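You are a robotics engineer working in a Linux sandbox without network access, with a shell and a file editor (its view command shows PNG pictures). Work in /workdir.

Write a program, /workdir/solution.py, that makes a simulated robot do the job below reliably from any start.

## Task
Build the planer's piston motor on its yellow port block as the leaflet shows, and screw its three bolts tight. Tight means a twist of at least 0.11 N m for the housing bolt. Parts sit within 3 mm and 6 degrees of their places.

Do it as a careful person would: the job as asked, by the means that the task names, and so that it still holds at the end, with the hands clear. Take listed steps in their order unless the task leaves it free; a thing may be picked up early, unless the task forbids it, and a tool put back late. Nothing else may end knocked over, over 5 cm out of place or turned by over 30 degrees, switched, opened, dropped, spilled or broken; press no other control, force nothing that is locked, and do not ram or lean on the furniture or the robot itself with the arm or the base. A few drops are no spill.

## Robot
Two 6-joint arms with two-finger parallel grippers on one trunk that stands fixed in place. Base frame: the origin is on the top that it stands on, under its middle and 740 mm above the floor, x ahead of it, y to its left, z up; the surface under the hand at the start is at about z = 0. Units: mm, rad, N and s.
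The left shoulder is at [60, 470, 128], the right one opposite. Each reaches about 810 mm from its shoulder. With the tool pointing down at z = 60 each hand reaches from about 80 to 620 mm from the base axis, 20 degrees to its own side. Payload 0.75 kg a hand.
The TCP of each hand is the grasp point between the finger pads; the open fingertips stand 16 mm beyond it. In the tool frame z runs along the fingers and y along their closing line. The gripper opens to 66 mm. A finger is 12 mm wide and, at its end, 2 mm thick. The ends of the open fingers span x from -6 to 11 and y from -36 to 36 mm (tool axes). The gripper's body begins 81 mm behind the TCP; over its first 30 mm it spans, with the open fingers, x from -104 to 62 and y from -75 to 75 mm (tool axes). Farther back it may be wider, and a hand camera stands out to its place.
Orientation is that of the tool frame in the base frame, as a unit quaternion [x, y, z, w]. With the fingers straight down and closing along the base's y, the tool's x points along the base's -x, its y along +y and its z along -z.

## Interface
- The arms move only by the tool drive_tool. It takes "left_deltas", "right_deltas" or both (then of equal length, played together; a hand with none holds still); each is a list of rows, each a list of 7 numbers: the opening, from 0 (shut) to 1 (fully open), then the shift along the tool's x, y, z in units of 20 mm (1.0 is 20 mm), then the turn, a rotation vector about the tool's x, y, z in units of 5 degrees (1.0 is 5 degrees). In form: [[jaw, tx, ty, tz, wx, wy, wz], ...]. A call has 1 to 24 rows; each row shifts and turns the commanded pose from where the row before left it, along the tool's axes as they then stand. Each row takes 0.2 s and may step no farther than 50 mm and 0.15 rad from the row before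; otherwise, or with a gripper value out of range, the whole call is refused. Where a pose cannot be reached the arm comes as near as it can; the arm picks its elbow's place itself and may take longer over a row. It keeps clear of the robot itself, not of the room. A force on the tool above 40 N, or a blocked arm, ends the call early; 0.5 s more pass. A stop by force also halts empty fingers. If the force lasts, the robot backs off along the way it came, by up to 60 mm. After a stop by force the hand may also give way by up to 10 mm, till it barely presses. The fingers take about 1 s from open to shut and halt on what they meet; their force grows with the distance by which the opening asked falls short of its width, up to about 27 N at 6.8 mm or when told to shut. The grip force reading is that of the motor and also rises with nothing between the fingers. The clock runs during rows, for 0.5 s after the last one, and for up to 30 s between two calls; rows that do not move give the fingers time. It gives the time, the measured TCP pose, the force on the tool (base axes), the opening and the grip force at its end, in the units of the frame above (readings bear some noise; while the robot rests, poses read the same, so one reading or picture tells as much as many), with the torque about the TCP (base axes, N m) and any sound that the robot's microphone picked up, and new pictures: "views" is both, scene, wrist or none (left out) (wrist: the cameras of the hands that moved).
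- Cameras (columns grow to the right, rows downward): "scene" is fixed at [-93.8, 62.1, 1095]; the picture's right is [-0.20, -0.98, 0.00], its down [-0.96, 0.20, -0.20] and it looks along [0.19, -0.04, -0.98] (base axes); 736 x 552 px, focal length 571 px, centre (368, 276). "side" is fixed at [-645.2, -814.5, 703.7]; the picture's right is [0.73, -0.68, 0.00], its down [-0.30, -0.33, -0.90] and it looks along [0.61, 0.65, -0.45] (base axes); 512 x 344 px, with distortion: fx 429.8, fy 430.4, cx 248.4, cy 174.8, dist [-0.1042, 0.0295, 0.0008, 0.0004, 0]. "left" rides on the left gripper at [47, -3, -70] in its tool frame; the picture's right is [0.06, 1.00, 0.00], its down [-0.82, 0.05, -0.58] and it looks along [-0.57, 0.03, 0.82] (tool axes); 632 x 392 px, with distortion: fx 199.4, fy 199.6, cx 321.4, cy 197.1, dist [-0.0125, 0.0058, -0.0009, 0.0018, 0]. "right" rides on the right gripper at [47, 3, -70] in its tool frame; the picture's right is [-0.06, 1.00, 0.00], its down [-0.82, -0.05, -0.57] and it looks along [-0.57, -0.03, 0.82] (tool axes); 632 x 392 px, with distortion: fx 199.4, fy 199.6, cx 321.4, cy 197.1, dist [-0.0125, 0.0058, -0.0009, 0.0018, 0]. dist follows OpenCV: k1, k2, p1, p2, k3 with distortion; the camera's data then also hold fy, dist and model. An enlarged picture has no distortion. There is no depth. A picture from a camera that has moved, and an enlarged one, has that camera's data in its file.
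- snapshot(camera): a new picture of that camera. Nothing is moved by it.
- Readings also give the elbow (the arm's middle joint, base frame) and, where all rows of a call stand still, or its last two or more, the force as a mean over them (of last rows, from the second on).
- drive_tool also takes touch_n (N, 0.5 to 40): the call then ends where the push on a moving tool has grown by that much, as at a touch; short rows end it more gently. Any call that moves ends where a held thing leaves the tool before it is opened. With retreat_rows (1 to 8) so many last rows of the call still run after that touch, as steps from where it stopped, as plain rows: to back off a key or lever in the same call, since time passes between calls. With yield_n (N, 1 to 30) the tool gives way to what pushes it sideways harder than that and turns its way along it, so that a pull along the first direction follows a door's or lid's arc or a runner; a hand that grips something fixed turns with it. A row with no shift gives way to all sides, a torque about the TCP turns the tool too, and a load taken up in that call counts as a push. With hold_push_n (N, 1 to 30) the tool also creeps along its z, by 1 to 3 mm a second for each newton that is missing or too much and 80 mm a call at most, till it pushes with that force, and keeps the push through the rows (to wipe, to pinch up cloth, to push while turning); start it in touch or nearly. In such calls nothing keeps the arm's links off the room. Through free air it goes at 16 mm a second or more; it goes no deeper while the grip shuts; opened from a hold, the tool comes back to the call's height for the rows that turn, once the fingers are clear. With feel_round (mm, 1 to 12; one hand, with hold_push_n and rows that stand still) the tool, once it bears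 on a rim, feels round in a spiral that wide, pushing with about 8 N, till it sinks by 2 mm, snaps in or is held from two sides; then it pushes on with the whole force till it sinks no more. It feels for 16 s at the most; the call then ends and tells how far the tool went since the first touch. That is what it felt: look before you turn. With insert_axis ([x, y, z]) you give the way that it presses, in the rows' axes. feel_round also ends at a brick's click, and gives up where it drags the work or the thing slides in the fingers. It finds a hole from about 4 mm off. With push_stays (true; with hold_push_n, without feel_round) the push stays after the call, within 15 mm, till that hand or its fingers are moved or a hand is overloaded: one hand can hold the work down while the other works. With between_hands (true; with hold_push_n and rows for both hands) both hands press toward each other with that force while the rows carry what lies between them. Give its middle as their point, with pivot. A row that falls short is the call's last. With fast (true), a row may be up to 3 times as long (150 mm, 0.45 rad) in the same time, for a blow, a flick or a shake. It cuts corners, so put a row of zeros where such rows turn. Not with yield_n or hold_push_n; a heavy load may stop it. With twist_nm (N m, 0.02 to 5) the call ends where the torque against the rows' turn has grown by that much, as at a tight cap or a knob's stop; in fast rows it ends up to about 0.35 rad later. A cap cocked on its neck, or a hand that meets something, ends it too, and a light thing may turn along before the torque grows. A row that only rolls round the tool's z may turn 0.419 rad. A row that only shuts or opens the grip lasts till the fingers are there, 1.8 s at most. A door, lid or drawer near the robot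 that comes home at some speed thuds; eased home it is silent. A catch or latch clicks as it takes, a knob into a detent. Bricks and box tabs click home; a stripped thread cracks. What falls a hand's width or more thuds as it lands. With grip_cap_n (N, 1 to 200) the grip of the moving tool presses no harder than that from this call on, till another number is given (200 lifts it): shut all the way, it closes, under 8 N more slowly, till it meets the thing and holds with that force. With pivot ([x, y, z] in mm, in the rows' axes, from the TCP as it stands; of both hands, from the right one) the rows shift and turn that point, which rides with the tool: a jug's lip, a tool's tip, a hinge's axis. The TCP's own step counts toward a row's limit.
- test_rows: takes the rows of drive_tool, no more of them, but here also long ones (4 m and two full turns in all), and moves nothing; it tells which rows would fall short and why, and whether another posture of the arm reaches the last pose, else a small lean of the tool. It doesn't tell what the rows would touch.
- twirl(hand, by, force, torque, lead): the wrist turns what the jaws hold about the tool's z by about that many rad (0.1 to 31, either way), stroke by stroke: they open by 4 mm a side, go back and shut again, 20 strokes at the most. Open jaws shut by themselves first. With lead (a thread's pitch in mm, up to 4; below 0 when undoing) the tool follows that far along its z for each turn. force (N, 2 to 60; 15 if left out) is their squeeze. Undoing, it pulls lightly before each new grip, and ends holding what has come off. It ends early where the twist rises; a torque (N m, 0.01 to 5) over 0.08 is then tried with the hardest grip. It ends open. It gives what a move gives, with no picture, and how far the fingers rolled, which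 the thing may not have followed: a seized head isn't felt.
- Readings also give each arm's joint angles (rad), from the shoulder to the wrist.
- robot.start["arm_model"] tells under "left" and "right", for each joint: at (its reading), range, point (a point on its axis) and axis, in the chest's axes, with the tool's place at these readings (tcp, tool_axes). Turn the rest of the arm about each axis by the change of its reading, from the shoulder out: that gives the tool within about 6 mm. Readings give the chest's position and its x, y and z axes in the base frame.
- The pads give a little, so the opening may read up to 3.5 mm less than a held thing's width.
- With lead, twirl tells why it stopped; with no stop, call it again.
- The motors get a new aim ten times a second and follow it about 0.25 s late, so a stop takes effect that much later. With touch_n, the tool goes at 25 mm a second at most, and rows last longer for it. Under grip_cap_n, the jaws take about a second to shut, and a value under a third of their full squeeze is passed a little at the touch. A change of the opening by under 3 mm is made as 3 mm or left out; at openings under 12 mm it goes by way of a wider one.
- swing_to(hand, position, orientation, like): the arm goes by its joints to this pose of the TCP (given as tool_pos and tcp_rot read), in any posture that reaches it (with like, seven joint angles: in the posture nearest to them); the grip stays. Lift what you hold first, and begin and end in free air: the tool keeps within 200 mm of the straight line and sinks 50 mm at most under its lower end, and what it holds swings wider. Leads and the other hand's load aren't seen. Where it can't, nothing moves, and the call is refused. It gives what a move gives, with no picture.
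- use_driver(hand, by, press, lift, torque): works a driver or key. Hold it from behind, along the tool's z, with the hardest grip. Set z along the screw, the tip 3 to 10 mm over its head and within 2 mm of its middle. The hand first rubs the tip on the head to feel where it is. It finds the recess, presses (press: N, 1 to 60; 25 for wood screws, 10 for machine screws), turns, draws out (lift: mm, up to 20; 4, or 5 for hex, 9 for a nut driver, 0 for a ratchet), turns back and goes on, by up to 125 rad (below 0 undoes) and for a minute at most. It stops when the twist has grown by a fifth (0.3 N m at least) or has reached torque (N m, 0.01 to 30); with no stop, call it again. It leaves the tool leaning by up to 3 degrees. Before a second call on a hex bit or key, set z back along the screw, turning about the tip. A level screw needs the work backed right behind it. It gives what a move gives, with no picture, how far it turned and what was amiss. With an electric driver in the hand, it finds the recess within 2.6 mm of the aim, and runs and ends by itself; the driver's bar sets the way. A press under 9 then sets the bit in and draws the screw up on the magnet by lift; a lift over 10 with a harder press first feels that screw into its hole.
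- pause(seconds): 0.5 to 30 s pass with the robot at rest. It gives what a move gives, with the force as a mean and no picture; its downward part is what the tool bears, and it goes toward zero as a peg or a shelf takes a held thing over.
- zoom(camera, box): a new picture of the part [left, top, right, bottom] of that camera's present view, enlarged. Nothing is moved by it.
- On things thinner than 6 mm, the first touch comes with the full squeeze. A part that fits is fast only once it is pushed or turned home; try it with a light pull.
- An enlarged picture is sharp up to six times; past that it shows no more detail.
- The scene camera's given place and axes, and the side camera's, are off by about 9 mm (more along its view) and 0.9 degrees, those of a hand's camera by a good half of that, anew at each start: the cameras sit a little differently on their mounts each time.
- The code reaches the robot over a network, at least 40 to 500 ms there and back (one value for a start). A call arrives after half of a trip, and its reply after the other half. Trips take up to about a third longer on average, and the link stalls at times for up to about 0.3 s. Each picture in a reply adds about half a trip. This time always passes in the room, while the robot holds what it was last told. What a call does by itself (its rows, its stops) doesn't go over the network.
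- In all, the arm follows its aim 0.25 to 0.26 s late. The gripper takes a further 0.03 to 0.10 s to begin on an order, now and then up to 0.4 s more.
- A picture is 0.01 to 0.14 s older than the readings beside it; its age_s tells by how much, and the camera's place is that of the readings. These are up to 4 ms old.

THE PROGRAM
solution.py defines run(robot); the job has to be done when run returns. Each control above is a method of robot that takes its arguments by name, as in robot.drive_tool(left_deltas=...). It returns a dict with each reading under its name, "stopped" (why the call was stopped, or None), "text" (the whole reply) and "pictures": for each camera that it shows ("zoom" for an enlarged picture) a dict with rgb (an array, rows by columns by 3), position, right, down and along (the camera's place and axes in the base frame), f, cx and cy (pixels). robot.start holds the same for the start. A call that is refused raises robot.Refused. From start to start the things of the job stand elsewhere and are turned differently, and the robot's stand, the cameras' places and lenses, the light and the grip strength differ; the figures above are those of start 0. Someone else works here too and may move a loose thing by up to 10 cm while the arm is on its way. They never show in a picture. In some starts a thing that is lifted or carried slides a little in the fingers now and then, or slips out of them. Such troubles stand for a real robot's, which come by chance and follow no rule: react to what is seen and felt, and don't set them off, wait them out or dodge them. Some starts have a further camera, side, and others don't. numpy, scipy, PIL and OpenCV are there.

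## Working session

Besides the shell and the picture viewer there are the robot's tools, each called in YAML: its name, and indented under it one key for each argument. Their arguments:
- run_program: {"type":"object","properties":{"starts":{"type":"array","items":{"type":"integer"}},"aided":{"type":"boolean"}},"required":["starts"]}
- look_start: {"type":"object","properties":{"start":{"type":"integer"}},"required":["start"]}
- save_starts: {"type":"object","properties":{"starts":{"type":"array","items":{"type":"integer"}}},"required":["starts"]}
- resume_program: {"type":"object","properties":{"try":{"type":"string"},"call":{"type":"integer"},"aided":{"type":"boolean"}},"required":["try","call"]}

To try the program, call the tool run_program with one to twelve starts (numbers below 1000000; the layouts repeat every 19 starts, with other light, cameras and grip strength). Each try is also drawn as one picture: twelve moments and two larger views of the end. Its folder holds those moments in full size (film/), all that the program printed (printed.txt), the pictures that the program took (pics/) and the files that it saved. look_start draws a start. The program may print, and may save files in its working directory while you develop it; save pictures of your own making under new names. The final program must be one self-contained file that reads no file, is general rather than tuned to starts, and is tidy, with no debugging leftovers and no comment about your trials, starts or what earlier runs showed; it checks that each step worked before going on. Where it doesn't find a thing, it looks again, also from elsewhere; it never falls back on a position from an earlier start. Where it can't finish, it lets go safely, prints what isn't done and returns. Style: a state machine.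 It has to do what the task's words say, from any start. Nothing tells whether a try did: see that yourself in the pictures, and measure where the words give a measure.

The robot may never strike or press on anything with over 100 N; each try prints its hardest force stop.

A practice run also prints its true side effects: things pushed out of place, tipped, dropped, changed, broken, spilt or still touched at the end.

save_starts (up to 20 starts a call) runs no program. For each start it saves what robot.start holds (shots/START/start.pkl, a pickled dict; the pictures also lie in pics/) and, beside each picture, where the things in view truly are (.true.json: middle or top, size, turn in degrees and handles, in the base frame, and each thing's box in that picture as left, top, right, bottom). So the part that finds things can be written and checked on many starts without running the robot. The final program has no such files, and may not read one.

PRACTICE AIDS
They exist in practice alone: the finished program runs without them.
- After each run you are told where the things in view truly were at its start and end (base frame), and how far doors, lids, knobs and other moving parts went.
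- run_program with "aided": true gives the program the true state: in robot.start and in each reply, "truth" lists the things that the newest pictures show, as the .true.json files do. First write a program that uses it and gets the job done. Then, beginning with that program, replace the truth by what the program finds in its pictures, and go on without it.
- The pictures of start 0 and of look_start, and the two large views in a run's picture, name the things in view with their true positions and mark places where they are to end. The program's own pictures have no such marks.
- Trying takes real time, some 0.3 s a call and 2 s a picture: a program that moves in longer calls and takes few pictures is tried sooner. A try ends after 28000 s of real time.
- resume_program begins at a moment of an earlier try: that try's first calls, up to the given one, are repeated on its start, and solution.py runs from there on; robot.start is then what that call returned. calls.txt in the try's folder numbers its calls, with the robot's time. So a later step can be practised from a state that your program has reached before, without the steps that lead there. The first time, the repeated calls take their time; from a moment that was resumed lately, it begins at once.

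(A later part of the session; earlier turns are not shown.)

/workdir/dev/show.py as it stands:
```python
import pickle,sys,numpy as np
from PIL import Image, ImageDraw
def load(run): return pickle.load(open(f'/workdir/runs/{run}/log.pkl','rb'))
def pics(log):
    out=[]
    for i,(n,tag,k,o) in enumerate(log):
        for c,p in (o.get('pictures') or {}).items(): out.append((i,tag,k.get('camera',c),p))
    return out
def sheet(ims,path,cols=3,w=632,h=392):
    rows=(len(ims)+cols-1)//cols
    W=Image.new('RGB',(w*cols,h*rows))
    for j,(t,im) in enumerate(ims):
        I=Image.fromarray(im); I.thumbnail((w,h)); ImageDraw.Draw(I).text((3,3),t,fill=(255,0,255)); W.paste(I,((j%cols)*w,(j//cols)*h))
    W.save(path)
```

```bash
cd /workdir; cat src/50_sight.py src/60_hands.py
```

```text
# ---------------------------------------------------------------------------------------- sight

SEEN = 0.25


class Sight:
    """Takes pictures and keeps the estimate of where the things and the hands are."""

    def __init__(self, robot):
        self.robot, self.estimate, self.things = robot, Estimate(), []
        self.scene = SceneCamera(robot, self.estimate)
        self.arms = [Arm(robot, side, self.estimate) for side in ("left", "right")]

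    def picture(self, eye, points=None, most=3.5):
        """A new view, enlarged as far as still shows all the points."""
        size = np.array(eye.lens.mask.shape[::-1], float)
        half, middle = size / 2, size / 2
        if points is not None:
            pixels = np.clip(eye.lens.project(apply(inv(eye.as_camera()[0]), points)), 0, size)
            half = half * max((np.ptp(pixels, axis=0) / size).max(), 1 / most)
            middle = np.clip((pixels.min(axis=0) + pixels.max(axis=0)) / 2, half, size - half)
        box = np.round(np.r_[middle - half, middle + half]).astype(int).tolist()
        view = View(self.robot.zoom(camera=eye.name, box=box)["pictures"]["zoom"])
        if eye is not self.scene:
            Fingers(eye.width).mask(view, eye.mount)
        return view

    def calibrate(self, arm):
        """Finds where the hand's camera sits, from the edges of the fingers. Tells whether it did."""
        view, fingers, nominal = self.picture(arm), Fingers(arm.width), inv(arm.mount)
        view.mask[:] = 0
        lever = carried(nominal[:3, 3])
        doubt = lever @ np.diag(np.square([4, 4, 5, 0.007, 0.007, 0.007])) @ lever.T
        fits = []
        for depth in np.arange(-12, 13, 3):
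            T = pose((0, 0, depth)) @ nominal
            T[:3, 3] = shift_search(view, *visible_edges(view, fingers, T), 30) @ T[:3, 3]
            fits.append(fit_edges(view, fingers, T, nominal, doubt, (), 3))
        fit = max(fits, key=lambda fit: fit.support)
        if fit.support > 0.55:
            arm.mount = inv(fit.T)
        return fit.support > 0.55

    def expect(self, thing, T, shift, rise=0.3, lean=0.002, turn=0.03):
        """Notes that a thing rests near T, within about so many mm and rad."""
        thing.place, thing.holder = T, None
        lever = carried(T[:3, :3] @ -thing.shape.middle * np.sin(tilt_of(T)))
        doubt = np.diag(np.square([shift, shift, rise, 0, 0, 0])) + spread(T, [0, 0, 0, lean, lean, turn])
        self.estimate.reset(thing, lever @ doubt @ lever.T)
        if thing not in self.things:
            self.things.append(thing)

    def forget(self, *things):
        self.things = [thing for thing in self.things if thing not in things]

    def screens(self, eye, thing):
        """What may hide part of a thing from a camera, as `visible_edges` takes it."""
        back = inv(eye.as_camera()[0])

        def cone(thing):
            middle, size = apply(back, thing.middle), np.hypot(thing.shape.radius, thing.shape.height / 2)
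            return middle / np.linalg.norm(middle), np.arcsin(min(1, size / np.linalg.norm(middle)))

        def overlaps(a, b):
            return np.arccos(np.clip(a[0] @ b[0], -1, 1)) < a[1] + b[1]
        frame = pose(rotation=back[:3, :3]) @ pose(-thing.pose[:3, 3])
        return [(other.shape, frame @ other.pose) for other in self.things
                if other is not thing and overlaps(cone(other), cone(thing))]

    def match(self, eye, view, thing):
        T, doubt, _ = self.estimate.sighting(eye, thing)
        return locate(view, thing.shape, T, doubt, self.screens(eye, thing))

    def observe(self, eye, view, thing):
        """Fits a thing in a view and takes the fit into the estimate. Tells whether it was seen."""
        fit = self.match(eye, view, thing)
        if fit.merit > SEEN:
            self.estimate.update(eye, thing, fit)
        return fit.merit > SEEN

    def look(self, arm, things, focus=(), margin=10.0):
        """One picture from a hand: checks its load and places the things. Gives those that it shows."""
        focus = list(focus) + ([arm.load] if arm.load else [])
        view = self.picture(arm, np.vstack([thing.corners(margin) for thing in focus]))
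        if arm.load:
            self.check_grip(arm, view)
        return [thing for thing in things if self.observe(arm, view, thing)]

    def spot(self, arm, thing, margin, marks=()):
        """Places a thing that has to be in view, with the help of the marks round it."""
        if thing not in self.look(arm, [*marks, thing], [thing], margin):
            raise Trouble("the %s is not where it should be" % thing.shape.name)

    def check_grip(self, arm, view):
        """Measures how the load sits in the fingers, where it may have slid."""
        T = inv(arm.mount) @ arm.grip
        axes = np.kron(np.eye(2), arm.mount[:3, :3].T) @ carried(arm.grip[:3, 3] - [0, 0, TIP - 4])
        screens = self.screens(arm, arm.load)
        fit, slid = (locate(view, arm.load.shape, T, axes @ np.diag(np.square(sigmas)) @ axes.T, screens)
                     for sigmas in ([1, 0.5, 1.5, 0.008, 0.02, 0.03], [3, 0.5, 4, 0.008, 0.08, 0.06]))
        if slid.support > fit.support + 0.06:
            fit = slid
        if fit.support < 0.15 or not arm.holds():
            raise Trouble("the %s is not seen in the fingers" % arm.load.shape.name)
        arm.grip = arm.mount @ fit.T

    def tile(self, eye, area, margin):
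        """A view of an area (x0, y0, x1, y1), together with that area."""
        x0, y0, x1, y1 = np.add(area, [-margin, -margin, margin, margin])
        return self.picture(eye, [(x, y, z) for x in (x0, x1) for y in (y0, y1) for z in (0, 50)], 6), area

    def find_in_scene(self, tiles, shape, floor):
        """Searches the scene camera's views, each in its own area, for an upright shape. Gives (fit, first guess)."""
        camera, found = self.scene.pose, [(Fit(None), None)]
        places = [(score, T, view) for view, area in tiles
                  for score, T in plan_search(view, camera, shape, [floor], [0], area, 8)
                  if not self.occupied(T, shape)]
        for _, T, view in sorted(places, key=lambda place: -place[0])[:4]:
            seen = inv(camera) @ T
            ray, doubt = seen[:3, 3] / np.linalg.norm(seen[:3, 3]), spread(seen, [2, 2, 2, 0.015, 0.015, 0.03])
            doubt[:3, :3] += 10 ** 2 * np.outer(ray, ray)
            fit = locate(view, shape, seen, doubt)
            if fit.support > 0.3 and self.is_kind(view, shape, fit.T):
                found.append((fit, T))
        return max(found, key=lambda entry: entry[0].support)

    def trial(self, arm, view, thing, guess):
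        """Fits a thing near a guess. Gives (merit, pose), with no merit where the thing cannot be."""
        self.expect(thing, guess, 3, 4, 0.1, 0.5)
        fit = self.match(arm, view, thing)
        self.forget(thing)
        T = arm.as_camera()[0] @ fit.T
        possible = fit.merit > SEEN and thing.shape.bottom(T) > -6 and self.is_kind(view, thing.shape, fit.T)
        return (fit.merit * min(1, fit.count / 120), T) if possible else (0.0, guess)

    def occupied(self, T, shape):
        """Whether a known thing is where this one would be."""
        middle, depth = apply(T, [shape.middle]), min(shape.radius, shape.height / 2)
        return any(gaps[0] < 0.3 * min(shape.radius, 30) and middle[0, 2] - depth + 3.5 < top
                   for gaps, top in self.obstacles(middle))

    def obstacles(self, points, but=None):
        """For each solid in the room, how far the points lie beside it, and the height of its top."""
        return [(solid.gaps(apply(inv(thing.pose), points)), thing.pose[2, 3] + solid.top)
                for thing in self.things if thing is not but for solid in thing.shape.solids]

    def is_kind(self, view, shape, T):
        """Whether the view shows that shape at T, and not another part with the same round outline."""
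        if shape not in DISCS:
            return True
        supports = {}
        for rival, face in DISCS.items():
            place = T @ upright(z=DISCS[shape] - face)
            supports[rival] = locate(view, rival, place, spread(place, [0.7, 0.7, 3, 0.01, 0.01, 2])).support
        return shape is next(rival for rival in DISCS if supports[rival] > 0.85 * max(supports.values()))


# ------------------------------------------------------------------------------------- handling

# For each part: the height of the fingertips above its foot, its width there, and the tool's lean.
GRIPS = {VALVE: (-1.0, 59, 0), BARREL: (24.0, 60, 0), GUIDE: (1.0, 28.5, 0), RETAINER: (-2.0, 60, 0),
         PISTON: (41.0, 13.5, 0), SHAFT: (90.0, 16, 0), THRUST: (-1.5, 59, 0),
         HOUSING: (83.0, 31, 9 * DEG), BOLT: (93.2, 13, 12 * DEG)}
# For a rod that has fallen over: where along it the fingers take it from the side, and its width there.
SIDE_GRIPS = {PISTON: (45.0, 13.5), SHAFT: (88.0, 16), BOLT: (64.0, 7.8)}
PAD = 1.5
TIPS = UP * TIP
CRUISE = 125.0
BENCH = (-20, -400, 450, 400)


def hand_points(width):
    """Points on the outside of a gripper, its camera and its wrist, in the tool frame."""
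    fingers = [(x, sign * (width / 2 + out), TIP - back) for back in range(0, 61, 6) for sign in (-1, 1)
               for x in np.linspace(-3 - 0.35 * back, 8 + 0.2 * back, 4) for out in (0.1 * back, 2 + 0.55 * back)]
    body = [(x, y, z) for x in np.linspace(-104, 62, 9) for y in np.linspace(-75, 75, 9) for z in (-81, -111)]
    camera = [(x, y, -55) for x in (35, 55, 78) for y in (-25, -8, 8, 25)]
    wrist = [(x, y, z) for x, y in ring(42, 10) for z in (-150, -195, -240)]
    return np.array(fingers + body + camera + wrist)


def split(area, size):
    """An area (x0, y0, x1, y1), cut into pieces no larger than `size`."""
    xs, ys = (np.linspace(area[i], area[i + 2], int((area[i + 2] - area[i]) / size) + 2) for i in (0, 1))
    return [(x0, y0, x1, y1) for x0, x1 in zip(xs, xs[1:]) for y0, y1 in zip(ys, ys[1:])]


class Hold:
    """A way to take a part: where on its axis, how far the tips reach past that, and the tool's attitude."""

    def __init__(self, thing, station, past, width, heading, lean, awkwardness=0.0):
        self.thing, self.station, self.past, self.width = thing, station, past, width
        self.heading, self.lean, self.awkwardness = heading, lean, awkwardness

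    def tool(self, above=0.0):
        point, bottom = apply(self.thing.pose, UP * self.station), self.thing.shape.bottom(self.thing.pose)
        point[2] = above + (max(point[2], bottom + 0.3) if bottom < RAIL_TOP / 2 else point[2])
        return pointing_down(point, self.heading, self.lean) @ pose((-PAD, 0, self.past - TIP))


def holds(thing, headings):
    """The ways to take a thing: at one of the headings if it stands, else in line with its tilt."""
    (station, width, lean), tilt = GRIPS[thing.shape], tilt_of(thing.pose)
    if tilt < 12 * DEG:
        return [Hold(thing, station, 0, width, heading, lean) for heading in headings]
    ways, uphill = [], np.arctan2(thing.pose[1, 2], thing.pose[0, 2])
    for heading, sign in ((uphill, 1), (uphill + np.pi, -1)):
        for lean in np.arange(-33, 34, 11) * DEG:
            slant = lean + sign * tilt
            awkwardness = 25 * abs(slant) + 20 * (slant < -0.2)
            if abs(slant) < 22 * DEG:
                ways.append(Hold(thing, station, 0, width, heading, lean, awkwardness))
            elif thing.shape in SIDE_GRIPS and 48 * DEG < abs(slant) < 96 * DEG:
                side, side_width = SIDE_GRIPS[thing.shape]
                ways.append(Hold(thing, side, 4.5 - 3 * abs(lean), side_width, heading, lean, awkwardness))
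    return ways


class Hands(Sight):
    """Moves the hands among the things, looks for parts and takes hold of them."""

    def __init__(self, robot):
        super().__init__(robot)
        self.block, self.tray, self.stand = self.fixtures = [Thing(shape) for shape in (BLOCK, TRAY, STAND)]

    def frontier(self, height, thing=None):
        """How far ahead the air is free at a height. The leaflet leans back behind the work."""
        feet = [other.middle[0] + min(other.shape.radius, 60) for other in (self.block, thing) if other in self.things]
        return max(feet, default=BENCH[2] - 150) + 25 + 0.55 * height

    def crowding(self, tool, width, thing):
        """How much a hand at a thing lacks of room from all else. The fingertips may come close above things."""
        local = hand_points(width)
        points = apply(tool, local)
        heights = points[:, 2] + np.clip(8 - (TIP - local[:, 2]) / 4, 0, 8)
        rooms = [heights, self.frontier(points[:, 2], thing) - points[:, 0], np.hypot(*points[:, :2].T) - 30]
        rooms += [np.maximum(gaps, heights - top) for gaps, top in self.obstacles(points, thing)]
        return sum(max(0, 10 - room.min()) ** 2 for room in rooms) / 2

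    def headroom(self, arm, tool):
        """The least height at which a tool pose, with the arm's load, is well above everything."""
        points = hand_points(arm.width)
        if arm.load:
            skin = arm.load.shape.skin
            points = np.r_[points, apply(arm.grip, np.r_[skin, skin[::3] * [0.3, 0.3, 1]])]
        points = apply(tool, points)
        lifts = [top + 15 - points[gaps < 22, 2].min() for gaps, top in self.obstacles(points, arm.load)
                 if gaps.min() < 22]
        return tool[2, 3] + max(0, CRUISE - points[:, 2].min(), *lifts)

    def travel(self, arm, target):
        """Carries the tool over everything on its way, and down to the target."""
        if arm.adrift or not arm.load:
            arm.settle()
        poses = [arm.tool(joints) for joints in [arm.joints] + arm.line(arm.joints, arm.joints_for(target), 25)]
        needs = np.array([self.headroom(arm, T) for T in poses])
        heights = np.minimum(np.maximum.accumulate(needs), np.maximum.accumulate(needs[::-1])[::-1])
        arm.move(*[raised(T, height - T[2, 3]) for T, height in zip(poses, heights)], target)

    def hover(self, arm, point, height, turn=0.0, back=0.0):
        """Faces a point from a height and from `back` short of it, as nearly as the hand comfortably can."""
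        heading, shoulder = arm.bearing(point) + turn, arm.chain.points[0, :2]
        place = point[:2] - ring(back, 1, heading)[0]
        place[0] = min(place[0], self.frontier(height) - 75)
        place *= max(1, 150 / np.linalg.norm(place))
        place = shoulder + ring(np.clip(distance_across(place, shoulder), 160, 495), 1, arm.bearing(place))[0]
        self.travel(arm, pointing_down((*place, height), heading))

    def park(self, arm):
        self.hover(arm, arm.chain.points[0] + [290, 0, 0], 240)

    def call_arm(self, point):
        """Makes the arm on that point's side the working one, with the other out of its way."""
        arm = min(self.arms, key=lambda arm: distance_across(arm.chain.points[0], point))
        if arm is not self.arm:
            self.park(self.arm)
            self.arm = arm
        return arm

    def overlook(self, point, height, turn, back):
        """Brings an open hand over a point, and corrects its arm's offsets on the fixtures in view."""
        arm = self.call_arm(point)
        arm.jaw = 1.0
        self.hover(arm, point, height, turn, back)
        view = self.picture(arm)
        for fixture in self.fixtures:
            if fixture in self.things and distance_across(fixture.middle, arm.tool()[:3, 3]) < 330:
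                self.observe(arm, view, fixture)
        return arm

    def confirm(self, thing, guesses):
        """Tries guesses at a thing's pose, all at one place, from two sides. Gives (merit, pose) pairs."""
        shape, trials = thing.shape, [(0.0, T) for T in guesses]
        middle = apply(guesses[0], shape.middle)
        for turn in (1.1, -1.1):
            arm = self.overlook(middle, max(middle[2] + 90 + shape.radius, CRUISE + 20), turn, 30)
            view = self.picture(arm, np.vstack([shape.box(T, 25) for T in guesses]))
            for index, (total, T) in enumerate(trials):
                merit, T = self.trial(arm, view, thing, T)
                trials[index] = total + merit / 2, T
        return trials

    def comb(self, thing, area, floors, turn):
        """Searches an area for a thing, standing or fallen, and tries the likeliest places from close by."""
        shape, trials = thing.shape, []
        tilts = DEG * np.array([0, 25, 50, 72, 90, 108] if shape in RODS else [0, 20] if shape in GRIPS else [0])
        arm = self.overlook(np.reshape(area, (2, 2)).mean(axis=0), 235, turn, 35)
        view = self.tile(arm, area, shape.radius)[0]
        places = [T for _, T in plan_search(view, arm.as_camera()[0], shape, floors, tilts, area, 24)]
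        places = [T for T in places if not self.occupied(T, shape)][:10]
        places += [T @ pose(2 * shape.middle, DOWN) for T in places if tilt_of(T) > 55 * DEG]
        guesses = sorted((self.trial(arm, view, thing, T) for T in places), key=lambda trial: -trial[0])
        guesses = [T for merit, T in guesses if merit > 0.3 and not self.occupied(T, shape)]
        for _ in range(3):
            gaps = [distance_across(apply(T, shape.middle), apply(guesses[0], shape.middle)) for T in guesses]
            if guesses and max((merit for merit, _ in trials), default=0) < 0.5:
                trials += self.confirm(thing, [T for T, gap in zip(guesses, gaps) if gap < 30])
                trials = [trial for trial in trials if not self.occupied(trial[1], shape)]
                guesses = [T for T, gap in zip(guesses, gaps) if gap >= 30]
        return trials

    def seek(self, thing, floors, guess=None):
        """Looks for a thing with the hands' cameras: at a guess, round that, then twice all over the bench."""
        areas, trials = split(BENCH, 165), []
        self.forget(thing)
        if guess is not None:
            near = apply(guess, thing.shape.middle)[:2]
            areas.sort(key=lambda area: distance_across(np.reshape(area, (2, 2)).mean(axis=0), near))
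            areas.insert(0, (*(near - 100), *(near + 100)))
            trials = self.confirm(thing, [guess])
        searches = [(area, turn) for turn in (0, 1.3) for area in areas]
        for least in [0.5] + [0.36] * len(searches):
            merit, T = max(trials, key=lambda trial: trial[0], default=(0, None))
            if merit > least:
                return self.expect(thing, T, 2, 2, 0.03, 0.1)
            if searches:
                area, turn = searches.pop(0)
                trials += self.comb(thing, area, floors, turn)
        raise Lost("the %s is nowhere to be seen" % thing.shape.name)

    def pinch(self, arm, target, width, turn_slack=0.02):
        """Shuts the fingers at a pose. Where they meet the thing too low or too high, tries again."""
        opening = arm.jaw * OPENING
        for _ in range(3):
            arm.steer(target, TIPS, [0.8, 0.8, 1.1, 0.012, 0.012, turn_slack])
            arm.set_jaw(0)
            excess = arm.width - width + 1
            if abs(excess) < 2.4:
                return
            arm.set_jaw(opening)
            if excess < -6:
                break
            target = raised(target, 1.5 * np.sign(excess))
        raise Trouble("the fingers missed")

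    def grasp(self, arm, thing, headings):
        """Takes hold of a thing in the way that leaves the hand most room."""
        opening = min(OPENING, GRIPS[thing.shape][1] + 12)
        hold = min(holds(thing, headings), default=None, key=lambda hold: hold.awkwardness
                   + self.crowding(hold.tool(), opening, thing) + arm.strain(hold.tool()))
        if hold is None:
            raise Trouble("the %s cannot be taken as it lies" % thing.shape.name)
        tips = apply(hold.tool(), TIPS)[2]
        depth = apply(thing.pose, thing.shape.skin)[:, 2].max() - tips
        arm.jaw = opening / OPENING
        self.travel(arm, hold.tool(max(depth + 45, CRUISE - tips)))
        self.spot(arm, thing, 35, [thing.rack] if thing.rack else [])
        arm.move(hold.tool(depth + 9), pace=15)
        self.spot(arm, thing, 12)
        arm.steer(hold.tool(depth + 4), TIPS, [1, 1, 2.5, 0.015, 0.015, 0.02])
        arm.move(hold.tool(1), pace=8)
        self.spot(arm, thing, 10)
        self.pinch(arm, hold.tool(), hold.width)
        grip = inv(arm.tool()) @ thing.pose
        squaring = rot(np.cross(grip[:3, 2], grip[:3, 2] * [1, 0, 1]))
        arm.grip = pose(grip[:3, 3] * [1, 0, 1], squaring @ grip[:3, :3])
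        arm.load, arm.held_width, thing.holder = thing, arm.width, arm

    def let_go(self, arm, T):
        """Opens the fingers, expects the load to come to rest at T, and draws the hand off."""
        thing = arm.load
        arm.relax()
        arm.set_jaw(GRIPS[thing.shape][1] + 9)
        arm.load = None
        self.expect(thing, T, 0.8, 2.5, 0.015, 0.4 if thing.shape is BOLT else 0.04)
        depth = apply(T, thing.shape.skin)[:, 2].max() - apply(arm.tool(), TIPS)[2]
        arm.move(raised(arm.tool(), max(depth, 5) + 30), pace=8, free=False)
```

```bash
cd /workdir; cat src/70_fitting.py src/80_job.py
```

```text
# -------------------------------------------------------------------------------------- fitting

SHIFTS = np.c_[np.r_[np.zeros((3, 2)), ring(0.9, 5), ring(1.6, 6)], np.zeros(14)]
TURNS = np.c_[np.zeros((14, 2)), DEG * np.array([0, 4, -4, 8, -8, 12, -12, 16, -16, 20, 2, -2, 6, -6])]
TIGHT = 0.16
PITCH = 1.25


class Level:
    """A point on a thing that the foot of a part has to pass, or to end at.

    `tries` lists the shifts and turns with which to try again where the part is held up there.
    """

    def __init__(self, thing, z, at=AXIS, tries=SHIFTS):
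        self.thing, self.point, self.tries = thing, np.array([*at, z], float), tries

    def position(self):
        return apply(self.thing.pose, self.point)


class Step:
    """A part, the narrow places on its way, its seat, and the things to steer by.

    The part ends turned like the thing that bears its seat. It is led until its foot is `end` above
    the seat, but the fingertips stay `tips` above it.
    """

    def __init__(self, part, gates, seat, marks, tips=-50.0, end=-3.0):
        self.part, self.gates, self.seat, self.marks = part, gates, seat, marks
        self.tips, self.end = tips, end
        self.origin, self.pickup, self.troubles = None, None, 0

    def place(self):
        return upright(*self.seat.position(), yaw_of(self.seat.thing.pose))


class Fitter(Hands):
    """Leads held parts through narrow places to their seats, and drives the bolts."""

    def watch(self, step):
        """Looks at the held part and at the things to steer by, which may have been nudged."""
        for mark in step.marks[1:]:
            turn = 0.04 if mark.shape is ROTOR else 0.005
            self.estimate.loosen(mark, np.diag(np.square([0.1, 0.1, 0.03, 0.001, 0.001, turn])))
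        if not self.look(self.arm, step.marks, step.marks[1:]):
            raise Trouble("the place for the %s is not seen" % step.part.shape.name)

    def over(self, step, level, height, shift=(0, 0, 0)):
        """The tool's pose that holds the part upright, with its foot `height` above a level."""
        foot = level.position() + [*shift[:2], height]
        return upright(*foot, yaw_of(step.place()) + shift[2]) @ inv(self.arm.grip)

    def height(self, step, level):
        return step.part.pose[2, 3] - level.position()[2]

    def lowest(self, step, level):
        """How low the foot may be led, as a height above a level: a little past the seat, if the fingers allow."""
        fingers = hand_points(self.arm.width)
        tips = apply(inv(self.arm.grip), fingers[fingers[:, 2] > 0])[:, 2].min()
        return step.seat.position()[2] - level.position()[2] + max(step.end, step.tips + 0.5 - tips)

    def best_turn(self, step):
        """Of the turns at which the held part looks the same, the one that suits the hand best, as (cost, turn)."""
        arm, place = self.arm, step.place()
        seat, start = raised(place, self.lowest(step, step.seat)), pose(step.gates[0].position() + 30 * UP, place[:3, :3])

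        def cost(turn):
            hand = inv(arm.grip @ upright(yaw=turn))
            return self.crowding(seat @ hand, arm.width + 9, arm.load) + arm.strain(seat @ hand) + arm.strain(start @ hand)
        return min((cost(turn), turn) for turn in np.arange(0, 6.28, arm.load.shape.period or 10 * DEG))

    def sink(self, step, level, height, shift):
        """Lowers the part in short stages, so that it never presses hard where it is held up."""
        start = self.height(step, level)
        for stage in np.linspace(start, height, int(abs(start - height) / 14) + 2)[1:]:
            self.arm.move(self.over(step, level, stage, shift), pace=5, free=False)
            if self.height(step, level) > stage + 6:
                raise Trouble("the %s is held up" % step.part.shape.name)

    def enter(self, step, gate, turn):
        """Lowers the part through a gate; where it is held up, lifts it and aims anew. Gives the turn that did it."""
        arm = self.arm
        slack = [0.6, 0.6, 1.5, 0.012, 0.012, 0.012 if step.part.shape.period else 0.03]
        for shift in gate.tries + turn:
            arm.steer(self.over(step, gate, 2.5, shift), arm.grip[:3, 3], slack)
            self.watch(step)
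            arm.steer(self.over(step, gate, 2.5, shift), arm.grip[:3, 3], slack)
            arm.move(self.over(step, gate, max(-6.5, self.lowest(step, gate)), shift), pace=3, free=False)
            if self.height(step, gate) < -2.8 or self.height(step, step.seat) < 2:
                return shift * UP
            arm.move(raised(arm.tool(), 4), free=False)
        raise Trouble("the %s does not go in" % step.part.shape.name)

    def insert(self, step):
        """Carries the part through its gates and down to its seat, or to where it is let slide onto it."""
        turn = np.zeros(3)
        self.travel(self.arm, self.over(step, step.gates[0], 20))
        self.watch(step)
        self.arm.move(self.over(step, step.gates[0], 4), pace=8)
        for gate in step.gates:
            if self.height(step, gate) > 6:
                self.sink(step, gate, 3, turn)
            turn = self.enter(step, gate, turn)
        end = self.lowest(step, step.seat)
        self.sink(step, step.seat, end, turn)
        if end < 3:
            self.watch(step)
            if self.height(step, step.seat) > max(end, 0) + 2.8 or tilt_of(step.part.pose) > 6 * DEG:
                raise Trouble("the %s does not reach its seat" % step.part.shape.name)

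    def square_up(self, step, rotor):
        """Turns the rotor back by the held shaft, where seeking the splines has dragged it round."""
        for _ in range(4):
            error = wrap(yaw_of(rotor.pose) - yaw_of(self.block.pose), ROTOR.period)
            if abs(error) < 2 * DEG:
                return
            self.arm.move(step.part.pose @ upright(yaw=-error) @ inv(self.arm.grip), free=False)
            self.watch(step)

    def is_seated(self, step):
        error, shape = twist_between(step.place(), step.part.pose), step.part.shape
        turn = wrap(error[5], shape.period) if shape.period and shape is not BOLT else 0
        return max(np.hypot(*error[:2]), abs(error[2])) < 2.8 and max(tilt_of(step.part.pose), abs(turn)) < 5 * DEG

    def on_head(self, bolt, above):
        """The tool's pose over a bolt's head, square to its flats, with the wrist rolled far back."""
        heading = self.arm.bearing(bolt.middle) + 2.2
        heading += wrap(yaw_of(bolt.pose) + 30 * DEG - heading, BOLT.period)
        return pointing_down(apply(bolt.pose, UP * GRIPS[BOLT][0]) + UP * (TIP + above), heading)

    def stroke(self, step):
        """Turns a bolt as far as the wrist goes. Tells whether it stopped and then bore the full twist."""
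        arm, bolt = self.arm, step.part
        arm.move(self.on_head(bolt, 11), pace=5)
        self.spot(arm, bolt, 10, step.marks)
        arm.steer(self.on_head(bolt, 10), TIPS, [1, 1, 2, 0.012, 0.012, 0.06])
        arm.move(self.on_head(bolt, 0.5), pace=5)
        self.pinch(arm, self.on_head(bolt, 0), GRIPS[BOLT][1], 0.06)
        arm.push(-4 * UP)
        start, twists = arm.joints[5], []
        stopped = arm.roll(2.6 - start, 0.25, twist_nm=TIGHT)
        turned = arm.joints[5] - start
        if stopped:
            twists = [arm.twist for _ in range(3) if not arm.roll(0.07, 0.1)]
        bolt.place = bolt.place @ upright(z=-PITCH * turned / (2 * np.pi), yaw=-turned)
        self.estimate.loosen(bolt, np.diag(np.square([0.2, 0.2, 0.7, 0, 0, 0.1])))
        arm.relax()
        arm.set_jaw(23)
        arm.move(raised(arm.tool(), 12), pace=6, free=False)
        arm.settle()
        return len(twists) == 3 and np.median(twists) > TIGHT


# ------------------------------------------------------------------------------------------ job

class Job(Fitter):
    """The state machine. Each state does one piece of the work, checks it, and gives the next state."""

    def __init__(self, robot):
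        super().__init__(robot)
        self.rotor = Thing(ROTOR)
        self.pistons = [Thing(PISTON, self.tray) for _ in TRAY_HOLES]
        self.shaft, self.bolts = Thing(SHAFT, self.stand), [Thing(BOLT, self.stand) for _ in BOLT_HOLES]
        self.plates = [Thing(shape) for shape in (VALVE, RETAINER, THRUST)]
        self.loose = [Thing(shape) for shape in (HOUSING, BARREL, GUIDE)]
        self.steps = self.leaflet()
        self.untightened = self.steps[-len(self.bolts):]
        self.rail = None

    def leaflet(self):
        """The steps in the leaflet's order."""
        block, shaft = self.block, self.shaft
        (valve, retainer, thrust), (housing, barrel, guide) = self.plates, self.loose
        return [
            Step(valve, [Level(block, 59)], Level(block, 48), [block], 0),
            Step(barrel, [Level(block, 59)], Level(block, 53), [block]),
            Step(guide, [Level(barrel, 48)], Level(barrel, 40), [block, barrel], 0),
            Step(retainer, [Level(guide, 14)], Level(barrel, 48), [block, barrel, guide], -7),
            *[Step(piston, [Level(retainer, 4, bore), Level(barrel, 40, bore)], Level(barrel, 7, bore),
                   [block, barrel, retainer], 50) for piston, bore in zip(self.pistons, BORES)],
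            Step(shaft, [Level(barrel, 48), Level(barrel, 17.6, tries=TURNS), Level(block, 59)], Level(barrel, 1.3),
                 [block, barrel, self.rotor]),
            Step(thrust, [Level(shaft, 107), Level(shaft, 61.5)], Level(barrel, 56), [block, barrel, shaft], -3),
            Step(housing, [Level(block, 114), Level(block, 89.5), Level(block, 48)], Level(block, 44), [block]),
            *[Step(bolt, [Level(housing, 80, lug)], Level(housing, -2, lug), [block, housing], 83, 3.5)
              for bolt, lug in zip(self.bolts, LUGS)]]

    @property
    def step(self):
        return (self.steps + self.untightened)[0]

    def floors(self, thing):
        """The heights of what a thing may rest on."""
        return [0, RAIL_TOP] if thing in self.plates else [0, TRAY.height] if thing.shape in RODS else [0]

    def run(self, state):
        while state:
            try:
                state = state()
            except (Trouble, self.robot.Refused, np.linalg.LinAlgError) as trouble:
                print("Trouble:", trouble)
                state = self.after_trouble(state, trouble)

    def after_trouble(self, state, trouble):
        if state in (self.give_up, self.finish):
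            return self.report
        self.step.troubles += 1
        if self.step.troubles > 8 or isinstance(trouble, Lost):
            return self.give_up
        self.estimate.loosen(self.arm, np.eye(6) * 0.01 ** 2)
        return state if state in (self.survey, self.measure) else self.recover

    def survey(self):
        """Clears the scene camera's view, and finds the fixtures and the loose parts in it."""
        for arm in self.arms:
            self.park(arm)
        whole = [self.tile(self.scene, BENCH, 25)]
        tiles = [self.tile(self.scene, area, 40) for area in split(BENCH, 300)]
        for thing in self.fixtures + self.loose[:2] + self.plates + self.loose[2:]:
            large, floor = thing.shape not in GRIPS, RAIL_TOP if thing in self.plates else 0
            self.forget(thing)
            fit, T = self.find_in_scene(whole if large else tiles, thing.shape, floor)
            if fit.support > (0.3 if large else 0.42):
                self.expect(thing, T, 40, turn=0.1)
                self.estimate.update(self.scene, thing, fit)
        return self.measure

    def measure(self):
        """Tunes both hands' cameras on the block, places the racks, and finds what is still missing."""
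        self.hunt(self.block)
        for arm in self.arms[::-1]:
            self.tune(self.call_arm(arm.chain.points[0]))
            if arm is self.arms[1]:
                self.read_racks()
        for thing in self.loose + self.plates:
            self.hunt(thing)
        places = np.array([plate.middle[:2] for plate in self.plates])
        self.rail = np.arctan2(*np.linalg.svd(places - places.mean(axis=0))[2][0][::-1])
        self.step.troubles = 0
        return self.fetch

    def hunt(self, thing):
        """Finds a thing with the hands, if the scene camera has not shown it."""
        if thing not in self.things:
            self.seek(thing, self.floors(thing))
            floor = min(self.floors(thing), key=lambda z: abs(z - thing.pose[2, 3]))
            self.expect(thing, upright(*thing.pose[:2, 3], floor, yaw_of(thing.pose)), 10, turn=0.1)

    def tune(self, arm):
        """Finds where a hand's camera sits and how its arm is bent."""
        arm.jaw = 1.0
        for height, turn in ((200, 0), (170, 1.2), (170, -1.2), (150, 0)):
            self.hover(arm, self.block.middle, height, turn)
            if self.calibrate(arm):
                break
        else:
            raise Trouble("the fingers are not seen")
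        self.spot(arm, self.block, 50)
        for turn in (0.6, -0.6):
            self.hover(arm, self.block.middle, 145, turn)
            self.spot(arm, self.block, 10)

    def read_racks(self):
        """Places the tray and the stand, and sees from the side at which end of the stand the shaft is."""
        for rack in (self.tray, self.stand):
            self.hunt(rack)
            arm = self.call_arm(rack.middle)
            for turn in (1, 0):
                self.hover(arm, rack.middle, 190, turn)
                self.spot(arm, rack, 25)
        stand = self.stand
        self.hover(arm, stand.middle, 180, wrap(yaw_of(stand.pose), np.pi) - arm.bearing(stand.middle), 100)
        self.spot(arm, stand, 25)
        view = self.picture(arm, np.r_[stand.corners(), stand.corners() + UP * 80])

        def likeness(T):
            stand.place = T
            for part, hole in zip([self.shaft] + self.bolts + self.pistons, [SHAFT_HOLE] + BOLT_HOLES + TRAY_HOLES):
                self.expect(part, part.rack.pose @ upright(*hole, 4), 0.9, 0.5, 0.02, 0.5 * (part in self.bolts) + 0.01)
            return sum(self.match(arm, view, part).merit for part in (self.shaft, self.bolts[-1]))
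        likeness(max([stand.pose, stand.pose @ upright(yaw=np.pi)], key=likeness))
        for bolt in self.bolts:
            self.observe(arm, view, bolt)

    def fetch(self):
        """Takes the next part: a bolt by its flats, a plate on the rail from beside the rail."""
        step, part = self.step, self.step.part
        headings = np.arange(0, 360, 15) * DEG
        if part.shape is BOLT:
            headings = yaw_of(part.pose) + np.arange(30, 360, 60) * DEG
        elif part in self.plates and abs(part.pose[2, 3] - RAIL_TOP) < 6:
            headings = [self.rail, self.rail + np.pi]
        arm = self.call_arm(part.middle)
        self.grasp(arm, part, headings)
        step.origin, step.pickup = part.pose, arm.tool()
        self.look(arm, [])
        arm.move(raised(arm.tool(), 40), pace=8, free=False)
        return self.fit

    def fit(self):
        """Sets the held part in its place, or in that of a like part where the hand has more room."""
        step, options = self.step, []
        for other in self.steps:
            if other.part.shape is step.part.shape and all(cost > 50 for cost, _, _ in options):
                options.append((*self.best_turn(other), other))
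        _, turn, other = min(options, key=lambda option: option[0])
        step.gates, step.seat, other.gates, other.seat = other.gates, other.seat, step.gates, step.seat
        self.arm.grip = self.arm.grip @ upright(yaw=turn)
        self.insert(step)
        if step.part is self.shaft:
            self.square_up(step, self.rotor)
        self.let_go(self.arm, upright(*step.seat.position(), yaw_of(step.part.pose)))
        return self.check

    def check(self):
        """Makes sure that the part sits where it belongs."""
        step, part, retainer = self.step, self.step.part, self.plates[1]
        self.spot(self.arm, part, 20, step.marks)
        if not self.is_seated(step):
            raise Trouble("the %s is not seated" % part.shape.name)
        if part is retainer:
            turn = yaw_of(part.pose) - yaw_of(step.place())
            part.place = part.place @ upright(yaw=wrap(turn, RETAINER.period) - turn)
        if part is self.pistons[-1]:
            self.forget(retainer, *self.pistons)
            self.expect(self.rotor, retainer.pose, 0.5, 0.5)
        self.steps.pop(0).troubles = 0
        return self.fetch if self.steps else self.tighten

    def tighten(self):
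        """Screws the next bolt down until it bears the twist with its head on the housing."""
        step, arm = self.step, self.arm
        bolt, arm.jaw = step.part, 23 / OPENING
        self.travel(arm, self.on_head(bolt, 18))
        if not any(self.stroke(step) for _ in range(12)):
            raise Trouble("a bolt does not get tight")
        self.spot(arm, bolt, 10, step.marks)
        if self.height(step, step.gates[0]) > -86.5:
            raise Trouble("a bolt sticks before its head is down")
        self.untightened.pop(0)
        return self.tighten if self.untightened else self.finish

    def recover(self):
        """Draws the hand back, and goes on from what it still holds."""
        step, arm, part = self.step, self.arm, self.step.part
        if arm.holds():
            engaged = distance_across(part.pose[:3, 3], step.seat.position()) < 30
            arm.move(raised(arm.tool(), max(10, engaged * (20 - self.height(step, step.gates[0])))), pace=8, free=False)
            return self.fit
        if arm.load:
            shift = (part.middle - apply(step.origin, part.shape.middle)) * [1, 1, 0]
            arm.load = None
            self.expect(part, pose(shift) @ step.origin, 3)
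        arm.set_jaw(GRIPS[part.shape][1] + 10)
        arm.move(raised(arm.tool(), self.headroom(arm, arm.tool()) - arm.tool()[2, 3] + 5), pace=12, free=False)
        if self.steps:
            return self.find
        self.expect(part, part.pose, 1, 2, 0.01, 0.5)
        return self.tighten

    def find(self):
        """Looks for the part again: where it was last known, then farther off."""
        step = self.step
        self.seek(step.part, self.floors(step.part), step.part.pose)
        near = distance_across(step.part.middle, step.seat.position()) < 15
        if near:
            self.spot(self.arm, step.part, 20, step.marks)
        return self.check if near and self.is_seated(step) else self.fetch

    def give_up(self):
        """Sets a held part down where it came from."""
        step, arm = self.step, self.arm
        if arm.holds():
            self.travel(arm, raised(step.pickup, 45))
            arm.move(step.pickup, pace=5, free=False)
            self.let_go(arm, step.origin)
        return self.finish

    def finish(self):
        self.park(self.arm)
        return self.report

    def report(self):
        if self.steps:
            print("Not fitted:", ", ".join(step.part.shape.name for step in self.steps))
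        if self.untightened:
            print("Bolts not tight:", len(self.untightened))
        else:
            print("The motor is built and its bolts are tight.")


def run(robot):
    cv2.setNumThreads(1)
    job = Job(robot)
    job.run(job.survey)
```

```bash
cd /workdir; cat dev/lib.py; cat dev/mkset.py; cat dev/falls.py; cat dev/n.sh; ls runs | tail -30
```

```text
import glob,sys,pickle,json,os,time
sys.path.insert(0,'/workdir/dev')
for _f in sorted(glob.glob('/workdir/src/*.py')): exec(compile(open(_f).read(),_f,'exec'))
from show import load,pics,sheet
from PIL import Image
np.set_printoptions(linewidth=200,suppress=True,precision=2)
SH={v.name:v for v in list(globals().values()) if isinstance(v,Shape)}
class Run:
    def __init__(s,name):
        s.dir=glob.glob('/workdir/runs/'+name)[0]; s.log,s.fits=pickle.load(open(s.dir+'/log.pkl','rb')); s.by={e[0]:e for e in s.log}
        z=s.zooms(); f=sorted(glob.glob(s.dir+'/pics/*_zoom.png'),key=lambda n:int(os.path.basename(n).split('_')[0])); s.files=dict(zip(z,f[-len(z):]))
    def zooms(s): return [e[0] for e in s.log if e[1]=='zoom']
    def view(s,call):
        p=dict(s.by[call][4]['cam']); p['rgb']=np.array(Image.open(s.files[call]).convert('RGB')); v=View(p); v.call=call
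        for f in s.fits:
            if f['call']==call: v.mask=cv2.imdecode(f['mask'],0); break
        return v
    def draw(s,call,k=1.5,prior=False,crop=None):
        v=s.view(call); im=cv2.resize(v.rgb,None,fx=k,fy=k,interpolation=cv2.INTER_CUBIC); t=str(call)
        for f in s.fits:
            if f['call']==call and f['shape'] in SH:
                oth=[(SH[n],T) for n,T in f['others'] if n in SH]
                if prior: overlay(v,SH[f['shape']],f['prior'],oth,k,(255,0,0),im)
                overlay(v,SH[f['shape']],f['T'],oth,k,(0,255,0),im); t+=' %s %.2f'%(f['shape'].split()[-1],f['support'])
        return t,im
def overlay(view,shape,T,others=(),k=2,color=(0,255,0),im=None):
    if im is None: im=cv2.resize(view.rgb,None,fx=k,fy=k,interpolation=cv2.INTER_CUBIC)
    p,t=visible_edges(view,shape,T,others)
    for u,v in np.round((view.project(p)+.5)*k-.5).astype(int): im[v,u]=color
    return im
def crop_to(im,view,shape,T,k=2,pad=20):
    p,t=visible_edges(view,shape,T); q=(view.project(p)+.5)*k
    a=np.maximum(q.min(0)-pad,0).astype(int); b=(q.max(0)+pad).astype(int)
    return im[a[1]:b[1],a[0]:b[0]]
def rectify(v,T,w,z0,z1,k=8,gain=1.0):
    """view resampled on the plane through the part's axis that faces the camera, with a mm grid"""
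    eye=inv(T)[:3,3]; d=eye[:2]/np.hypot(*eye[:2]); side=np.array([-d[1],d[0],0])
    xs=np.arange(-w,w,1/k); zs=np.arange(z1,z0,-1/k); P=xs[None,:,None]*side+zs[:,None,None]*UP
    im=v.sample(v.rgb,v.project(apply(T,P))); im=(255*(im/255.)**(1/gain)).astype('u1')
    for z in range(int(z0)+1,int(z1)):
        y=int((z1-z)*k); im[y,:(16 if z%5==0 else 6)]=(255,0,0); im[y,-(16 if z%5==0 else 6):]=(255,0,0)
        if z%5==0:
            im[y,::4]=(255,0,0); cv2.putText(im,str(z),(17,y+4),0,.4,(255,0,255))
    for x in range(-int(w)+1,int(w)):
        u=int((x+w)*k); im[::(4 if x%5==0 else 10**9),u]=(0,255,0)
        for z in range(int(z0)//10*10+10,int(z1),10): y=int((z1-z)*k); im[max(y-3,0):y+3,u]=(0,255,0)
    return im,np.hypot(*eye[:2]),eye[2]
def samples(runs,shape,least=0.2,cam=None,minf=0):
    out=[]
    for name in runs:
        r=Run(name)
        for f in r.fits:
            c=r.by[f['call']][3]['camera']
            if f['shape']==shape and f['support']>least and c!='scene' and r.by[f['call']][4]['cam']['f']>minf:
                out.append([r.view(f['call']),f['T'].copy(),[(SH[n],T) for n,T in f['others'] if n in SH],name[:3]+name[9:]+':%d'%f['call'],f['prior']])
    return out
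def bundle(make,p0,S,sigmas=(4,3,2,2,1.4,1.4,1,1,.8,.8),sp=1.5,pose_sd=(10,10,10,.05,.05,.05),use_prior=False):
    names=list(p0); th=np.array([p0[k] for k in names],float); t0=th.copy(); n=len(th)
    for sigma in sigmas:
        sh=make(**dict(zip(names,th))); alt=[make(**dict(zip(names,th+1e-4*np.eye(n)[i]))) for i in range(n)]
        N=n+6*len(S); A=np.zeros((N,N)); b=np.zeros(N); A[:n,:n]=np.eye(n)/sp**2; b[:n]=(t0-th)/sp**2; sup=[]
        for k,s in enumerate(S):
            v,T,oth=s[:3]; eye=inv(T)[:3,3]; P,Tn=sh.contours(eye); pts=apply(T,P); keep=np.flatnonzero((pts[:,2]>10)&v.shows(v.project(pts)))
            for (sc,pl),sl in [(o,-1.0) for o in oth]+[((sh,T),0.12)]:
                bk=inv(pl); keep=keep[~sc.hides(apply(bk,pts[keep]),bk[:3,3],sl)]
            pts=pts[keep]; an,no=v.normals(pts,Tn[keep]@T[:3,:3].T); off,st=v.crossings(an,no,int(2.5*sigma+2))
            vo=st*np.exp(-.5*(off/sigma)**2); tot=vo.sum(1); pull=(vo*off).sum(1)/(tot+1e-9); w=tot/(tot+.25)/(6*sigma**2); sup.append(vo.max(1).mean())
            J=pixel_jacobian(v,pts,no,T[:3,3]); D=np.zeros((len(keep),n))
            for i,a in enumerate(alt):
                Q=list(a.contours(eye))[0]
                if len(Q)==len(P): D[:,i]=(J[:,:3]*((Q-P)[keep]@T[:3,:3].T)).sum(1)/1e-4
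            idx=np.r_[np.arange(n),n+6*k+np.arange(6)]; M=np.c_[D,J]
            A[np.ix_(idx,idx)]+=M.T@(M*w[:,None]); b[idx]+=M.T@(w*pull)
            K=np.linalg.inv(spread(T,pose_sd)); A[np.ix_(idx[n:],idx[n:])]+=K
            if use_prior: b[idx[n:]]+=K@twist_between(T,s[4])
        d=np.linalg.solve(A,b)*1.3; th=th+d[:n]
        for k,s in enumerate(S): s[1]=moved(s[1],d[n+6*k:n+6*k+6])
    sd=np.sqrt(np.diag(np.linalg.inv(A))[:n]); print(' '.join('%s=%.2f(%.2f)'%x for x in zip(names,th,sd))); print(' support',np.array(sup))
    return make(**dict(zip(names,th))),dict(zip(names,th))
def show_fits(sh,S,path='/workdir/pics/c1.png',cols=3,w=632,h=392,k=2):
    sheet([(s[3],crop_to(overlay(s[0],sh,s[1],s[2],k),s[0],sh,s[1],k)) for s in S],path,cols,w,h)
class _U(pickle.Unpickler):
    def persistent_load(s,i):
        if i[0] in('robot','none'): return None
        if i[0]=='class': return globals()[i[1]]
        return SH[i[1]]
def state(path): return _U(open(path,'rb')).load()
# labelled views of fallen pistons: camera pose in the base frame from the tray/block fit of the preceding wide view
from lib import *
import re
cv2.setNumThreads(1)
FALLS={0:[(177,(179,-76,16)),(1189,(59,-112,7)),(4313,(112,-256,25)),(5701,(134,-219,25)),(8042,(226,-128,7)),(12420,(217,-114,6))],
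1:[(491,(97,-77,7)),(1476,(196,-206,7)),(3290,(93,-202,24)),(4517,(112,-96,7))],3:[(314,(97,-200,24)),(1428,(242,-280,40))],
4:[(175,(231,-92,6)),(2236,(-14,-220,7)),(3416,(46,-29,6)),(6438,(207,-151,7))],5:[(522,(151,-243,24)),(2189,(67,-193,24)),(5098,(41,-348,6))],
7:[(163,(30,-356,6)),(1507,(221,-144,6)),(2632,(124,-79,7)),(5097,(157,-105,12))]}
FIX={'port block':upright(210,0),'piston tray':upright(105,-215),'bolt stand':upright(250,-235)}
out=[]
for st,falls in FALLS.items():
    r=Run('028_start%d'%st); byc={}
    for f in r.fits: byc.setdefault(f['call'],[]).append(f)
    for c0,p in falls:
        p=np.array(p,float); views=[]; cam=None
        for c in [z for z in r.zooms() if c0<z<c0+260]:
            fs=byc.get(c,[]); fx=[f for f in fs if f['shape'] in FIX and f['support']>0.4]
            if fx and r.by[c][4]['cam']['f']<210:
                f=max(fx,key=lambda f:f['shape']!='bolt stand' and f['support']-np.linalg.norm(f['T'][:3,3])/1000); F=FIX[f['shape']]
                cams=[F@upright(yaw=y)@inv(f['T']) for y in (0,np.pi)]; g=np.array(r.by[c][4]['cam']['position'])
                cam=(min(cams,key=lambda T:np.linalg.norm(T[:3,3]-g)),c); continue
            if cam and c==cam[1]+1:
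                v=r.view(c); px=v.project(apply(inv(cam[0]),[p]))
                if v.shows(px,25)[0]: views.append((c,cam[0],v.f,[f for f in fs if f['shape']=='piston'][0]['others'] if fs else []))
        print(st,c0,p,[(c,int(f)) for c,_,f,_ in views][:8])
        keep=[x for x in views if x[2]<450][:2]+[x for x in views if x[2]>=450][:3]
        for c,camT,f,_ in keep:
            v=r.view(c); pic=dict(r.by[c][4]['cam']); pic['rgb']=v.rgb
            out.append(dict(start=st,fall=c0,call=c,pic=pic,mask=v.mask,cam=camT,middle=p))
    del r
pickle.dump(out,open('fallen.pkl','wb')); print(len(out))
import sys,glob,re
for d in sorted(sum([glob.glob('/workdir/runs/'+a+'*') for a in sys.argv[1:]],[])):
    L=open(d+'/notes.txt').read().split('\n'); out=[]
    for i,l in enumerate(L):
        if 'DROPPED' in l or ('TROUBLE' in l and 'left the tool' in l):
            c=int(l[1:l.index(']')]); name=l.split('DROPPED ')[1].split(' row')[0] if 'DROPPED' in l else re.search(r'TROUBLE \w+ ([a-z ]+) \d',l).group(1)
            tr=[x for x in L[max(0,i-14):i+25] if 'truth' in x and name in x and (name!='piston' or 'motor' in x) and ', 85.0]' not in x and ', 29.0]' not in x]
            tr=[x for x in tr if abs(int(x[1:x.index(']')])-c)<6]
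            end=next((x for x in L[i:] if 'FAILED' in x or 'PLACED' in x),'')
            print(d[-7:],c,name,tr[-1].split(name)[-1].replace('.0','') if tr else '?','->',end[:14])
#!/bin/bash
# n.sh RUN from to [egrep-pattern]
awk -v a=$2 -v b=$3 '{n=$1; gsub(/[][]/,"",n); if(n+0>=a && n+0<=b) print}' /workdir/runs/$1/notes.txt | grep -E "${4:-.}" | sed -E 's/ +/ /g; s/ cpu [0-9.]+//; s/\.0([],])/\1/g' | cut -c1-${W:-150}
022_start1
023_start1
024_start1
025_start1
025_start12
025_start13
026_start19
026_start21
026_start22
026_start23
026_start24
026_start25
026_start26
026_start27
027_start28
027_start29
027_start30
027_start31
027_start32
027_start33
027_start34
027_start35
028_start0
028_start1
028_start2
028_start3
028_start4
028_start5
028_start6
028_start7
```

```bash
cd /workdir; python3 dev/falls.py 028 | cut -c1-220 | head -120
```

```text
_start0 177 piston  [[179, -76, 16], 170, 88] -> [1138] FAILED 
_start0 1189 piston  [[59, -112, 7], -90, 89] -> [4295] FAILED 
_start0 4313 piston  [[112, -256, 25], -63, 89] -> [5588] FAILED 
_start0 5639 piston  [[105, -169, 68], -90, 1] -> [5686] PLACED 
_start0 5701 piston  [[134, -219, 25], -122, 89] -> [8019] FAILED 
_start0 8042 piston  [[226, -128, 7], -39, 89] -> [12402] FAILED
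_start0 12420 piston  [[217, -114, 6], 119, 89] -> 
_start1 68 valve plate  [[75, 144, 16], -71, 0] -> [125] PLACED v
_start1 92 valve plate  [[76, 143, 16], -71, 0] -> [125] PLACED v
_start1 140 cylinder barrel  [[266, 237, 24], -72, 0] -> [201] PLACED c
_start1 279 ball guide  [[376, 201, 7], -90, 0] -> [328] PLACED b
_start1 343 piston retainer  [[150, 103, 10], -91, 15] -> [393] PLACED p
_start1 409 piston ? -> [452] PLACED p
_start1 491 piston  [[97, -77, 7], 26, 89] -> [1457] FAILED 
_start1 1476 piston  [[196, -206, 7], -87, 89] -> [1661] PLACED 
_start1 3290 piston  [[93, -202, 24], -138, 88] -> [4387] FAILED 
_start1 4405 piston  [[105, -169, 67], -90, 0] -> [4445] PLACED 
_start1 4517 piston  [[112, -96, 7], 60, 89] -> [6623] FAILED 
_start1 6710 thrust plate  [[125, 197, 4], -80, 3] -> [6868] FAILED 
_start2 141 piston retainer  [[146, 83, 12], -28, 20] -> [191] PLACED p
_start2 491 drive shaft  [[176, -98, 10], -87, 92] -> [650] PLACED d
_start2 755 housing bolt ? -> [800] PLACED h
_start2 814 housing bolt ? -> [874] PLACED h
_start2 1326 housing bolt ? -> [1654] FAILED 
_start2 1390 housing bolt ? -> [1654] FAILED 
_start3 314 piston  [[97, -200, 24], -143, 88] -> [1384] FAILED 
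_start3 1428 piston  [[242, -280, 40], -55, 90] -> [2477] FAILED 
_start3 2557 drive shaft  [[396, -218, 10], 171, 92] -> [2675] FAILED 
_start4 175 piston  [[231, -92, 6], 85, 89] -> [2217] FAILED 
_start4 2236 piston  [[-14, -220, 7], -87, 89] -> [3399] PLACED 
_start4 3416 piston  [[46, -29, 6], 164, 89] -> [4079] FAILED 
_start4 4099 piston  [[104, -260, 68], -90, 0] -> [4141] PLACED 
_start4 6438 piston  [[207, -151, 7], -71, 89] -> [8112] FAILED 
_start4 8158 piston  [[182, -98, 25], -112, 0] -> [8243] PLACED 
_start5 68 valve plate  [[74, 142, 16], -71, 0] -> [116] PLACED v
_start5 132 cylinder barrel  [[193, 153, 24], -79, 0] -> [181] PLACED c
_start5 201 ball guide  [[213, 95, 13], 170, 28] -> [248] PLACED b
_start5 263 piston retainer  [[131, 135, 2], -90, 0] -> [437] PLACED p
_start5 522 piston  [[151, -243, 24], 174, 88] -> [2051] FAILED 
_start5 2189 piston  [[67, -193, 24], 162, 90] -> [5080] FAILED 
_start5 5098 piston  [[41, -348, 6], 44, 89] -> [8820] FAILED 
_start5 8913 thrust plate  [[75, 321, 16], -89, 0] -> [8968] PLACED 
_start6 545 drive shaft  [[292, -97, 10], -9, 92] -> [986] FAILED d
_start7 163 piston  [[30, -356, 6], -70, 89] -> [1493] FAILED 
_start7 1507 piston  [[221, -144, 6], 152, 89] -> [2548] FAILED 
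_start7 2632 piston  [[124, -79, 7], 28, 89] -> [5020] FAILED 
_start7 5097 piston  [[157, -105, 12], -180, 75] -> [5984] FAILED 
_start7 6001 piston  [[151, -169, 67], -90, 0] -> [6040] PLACED 
```

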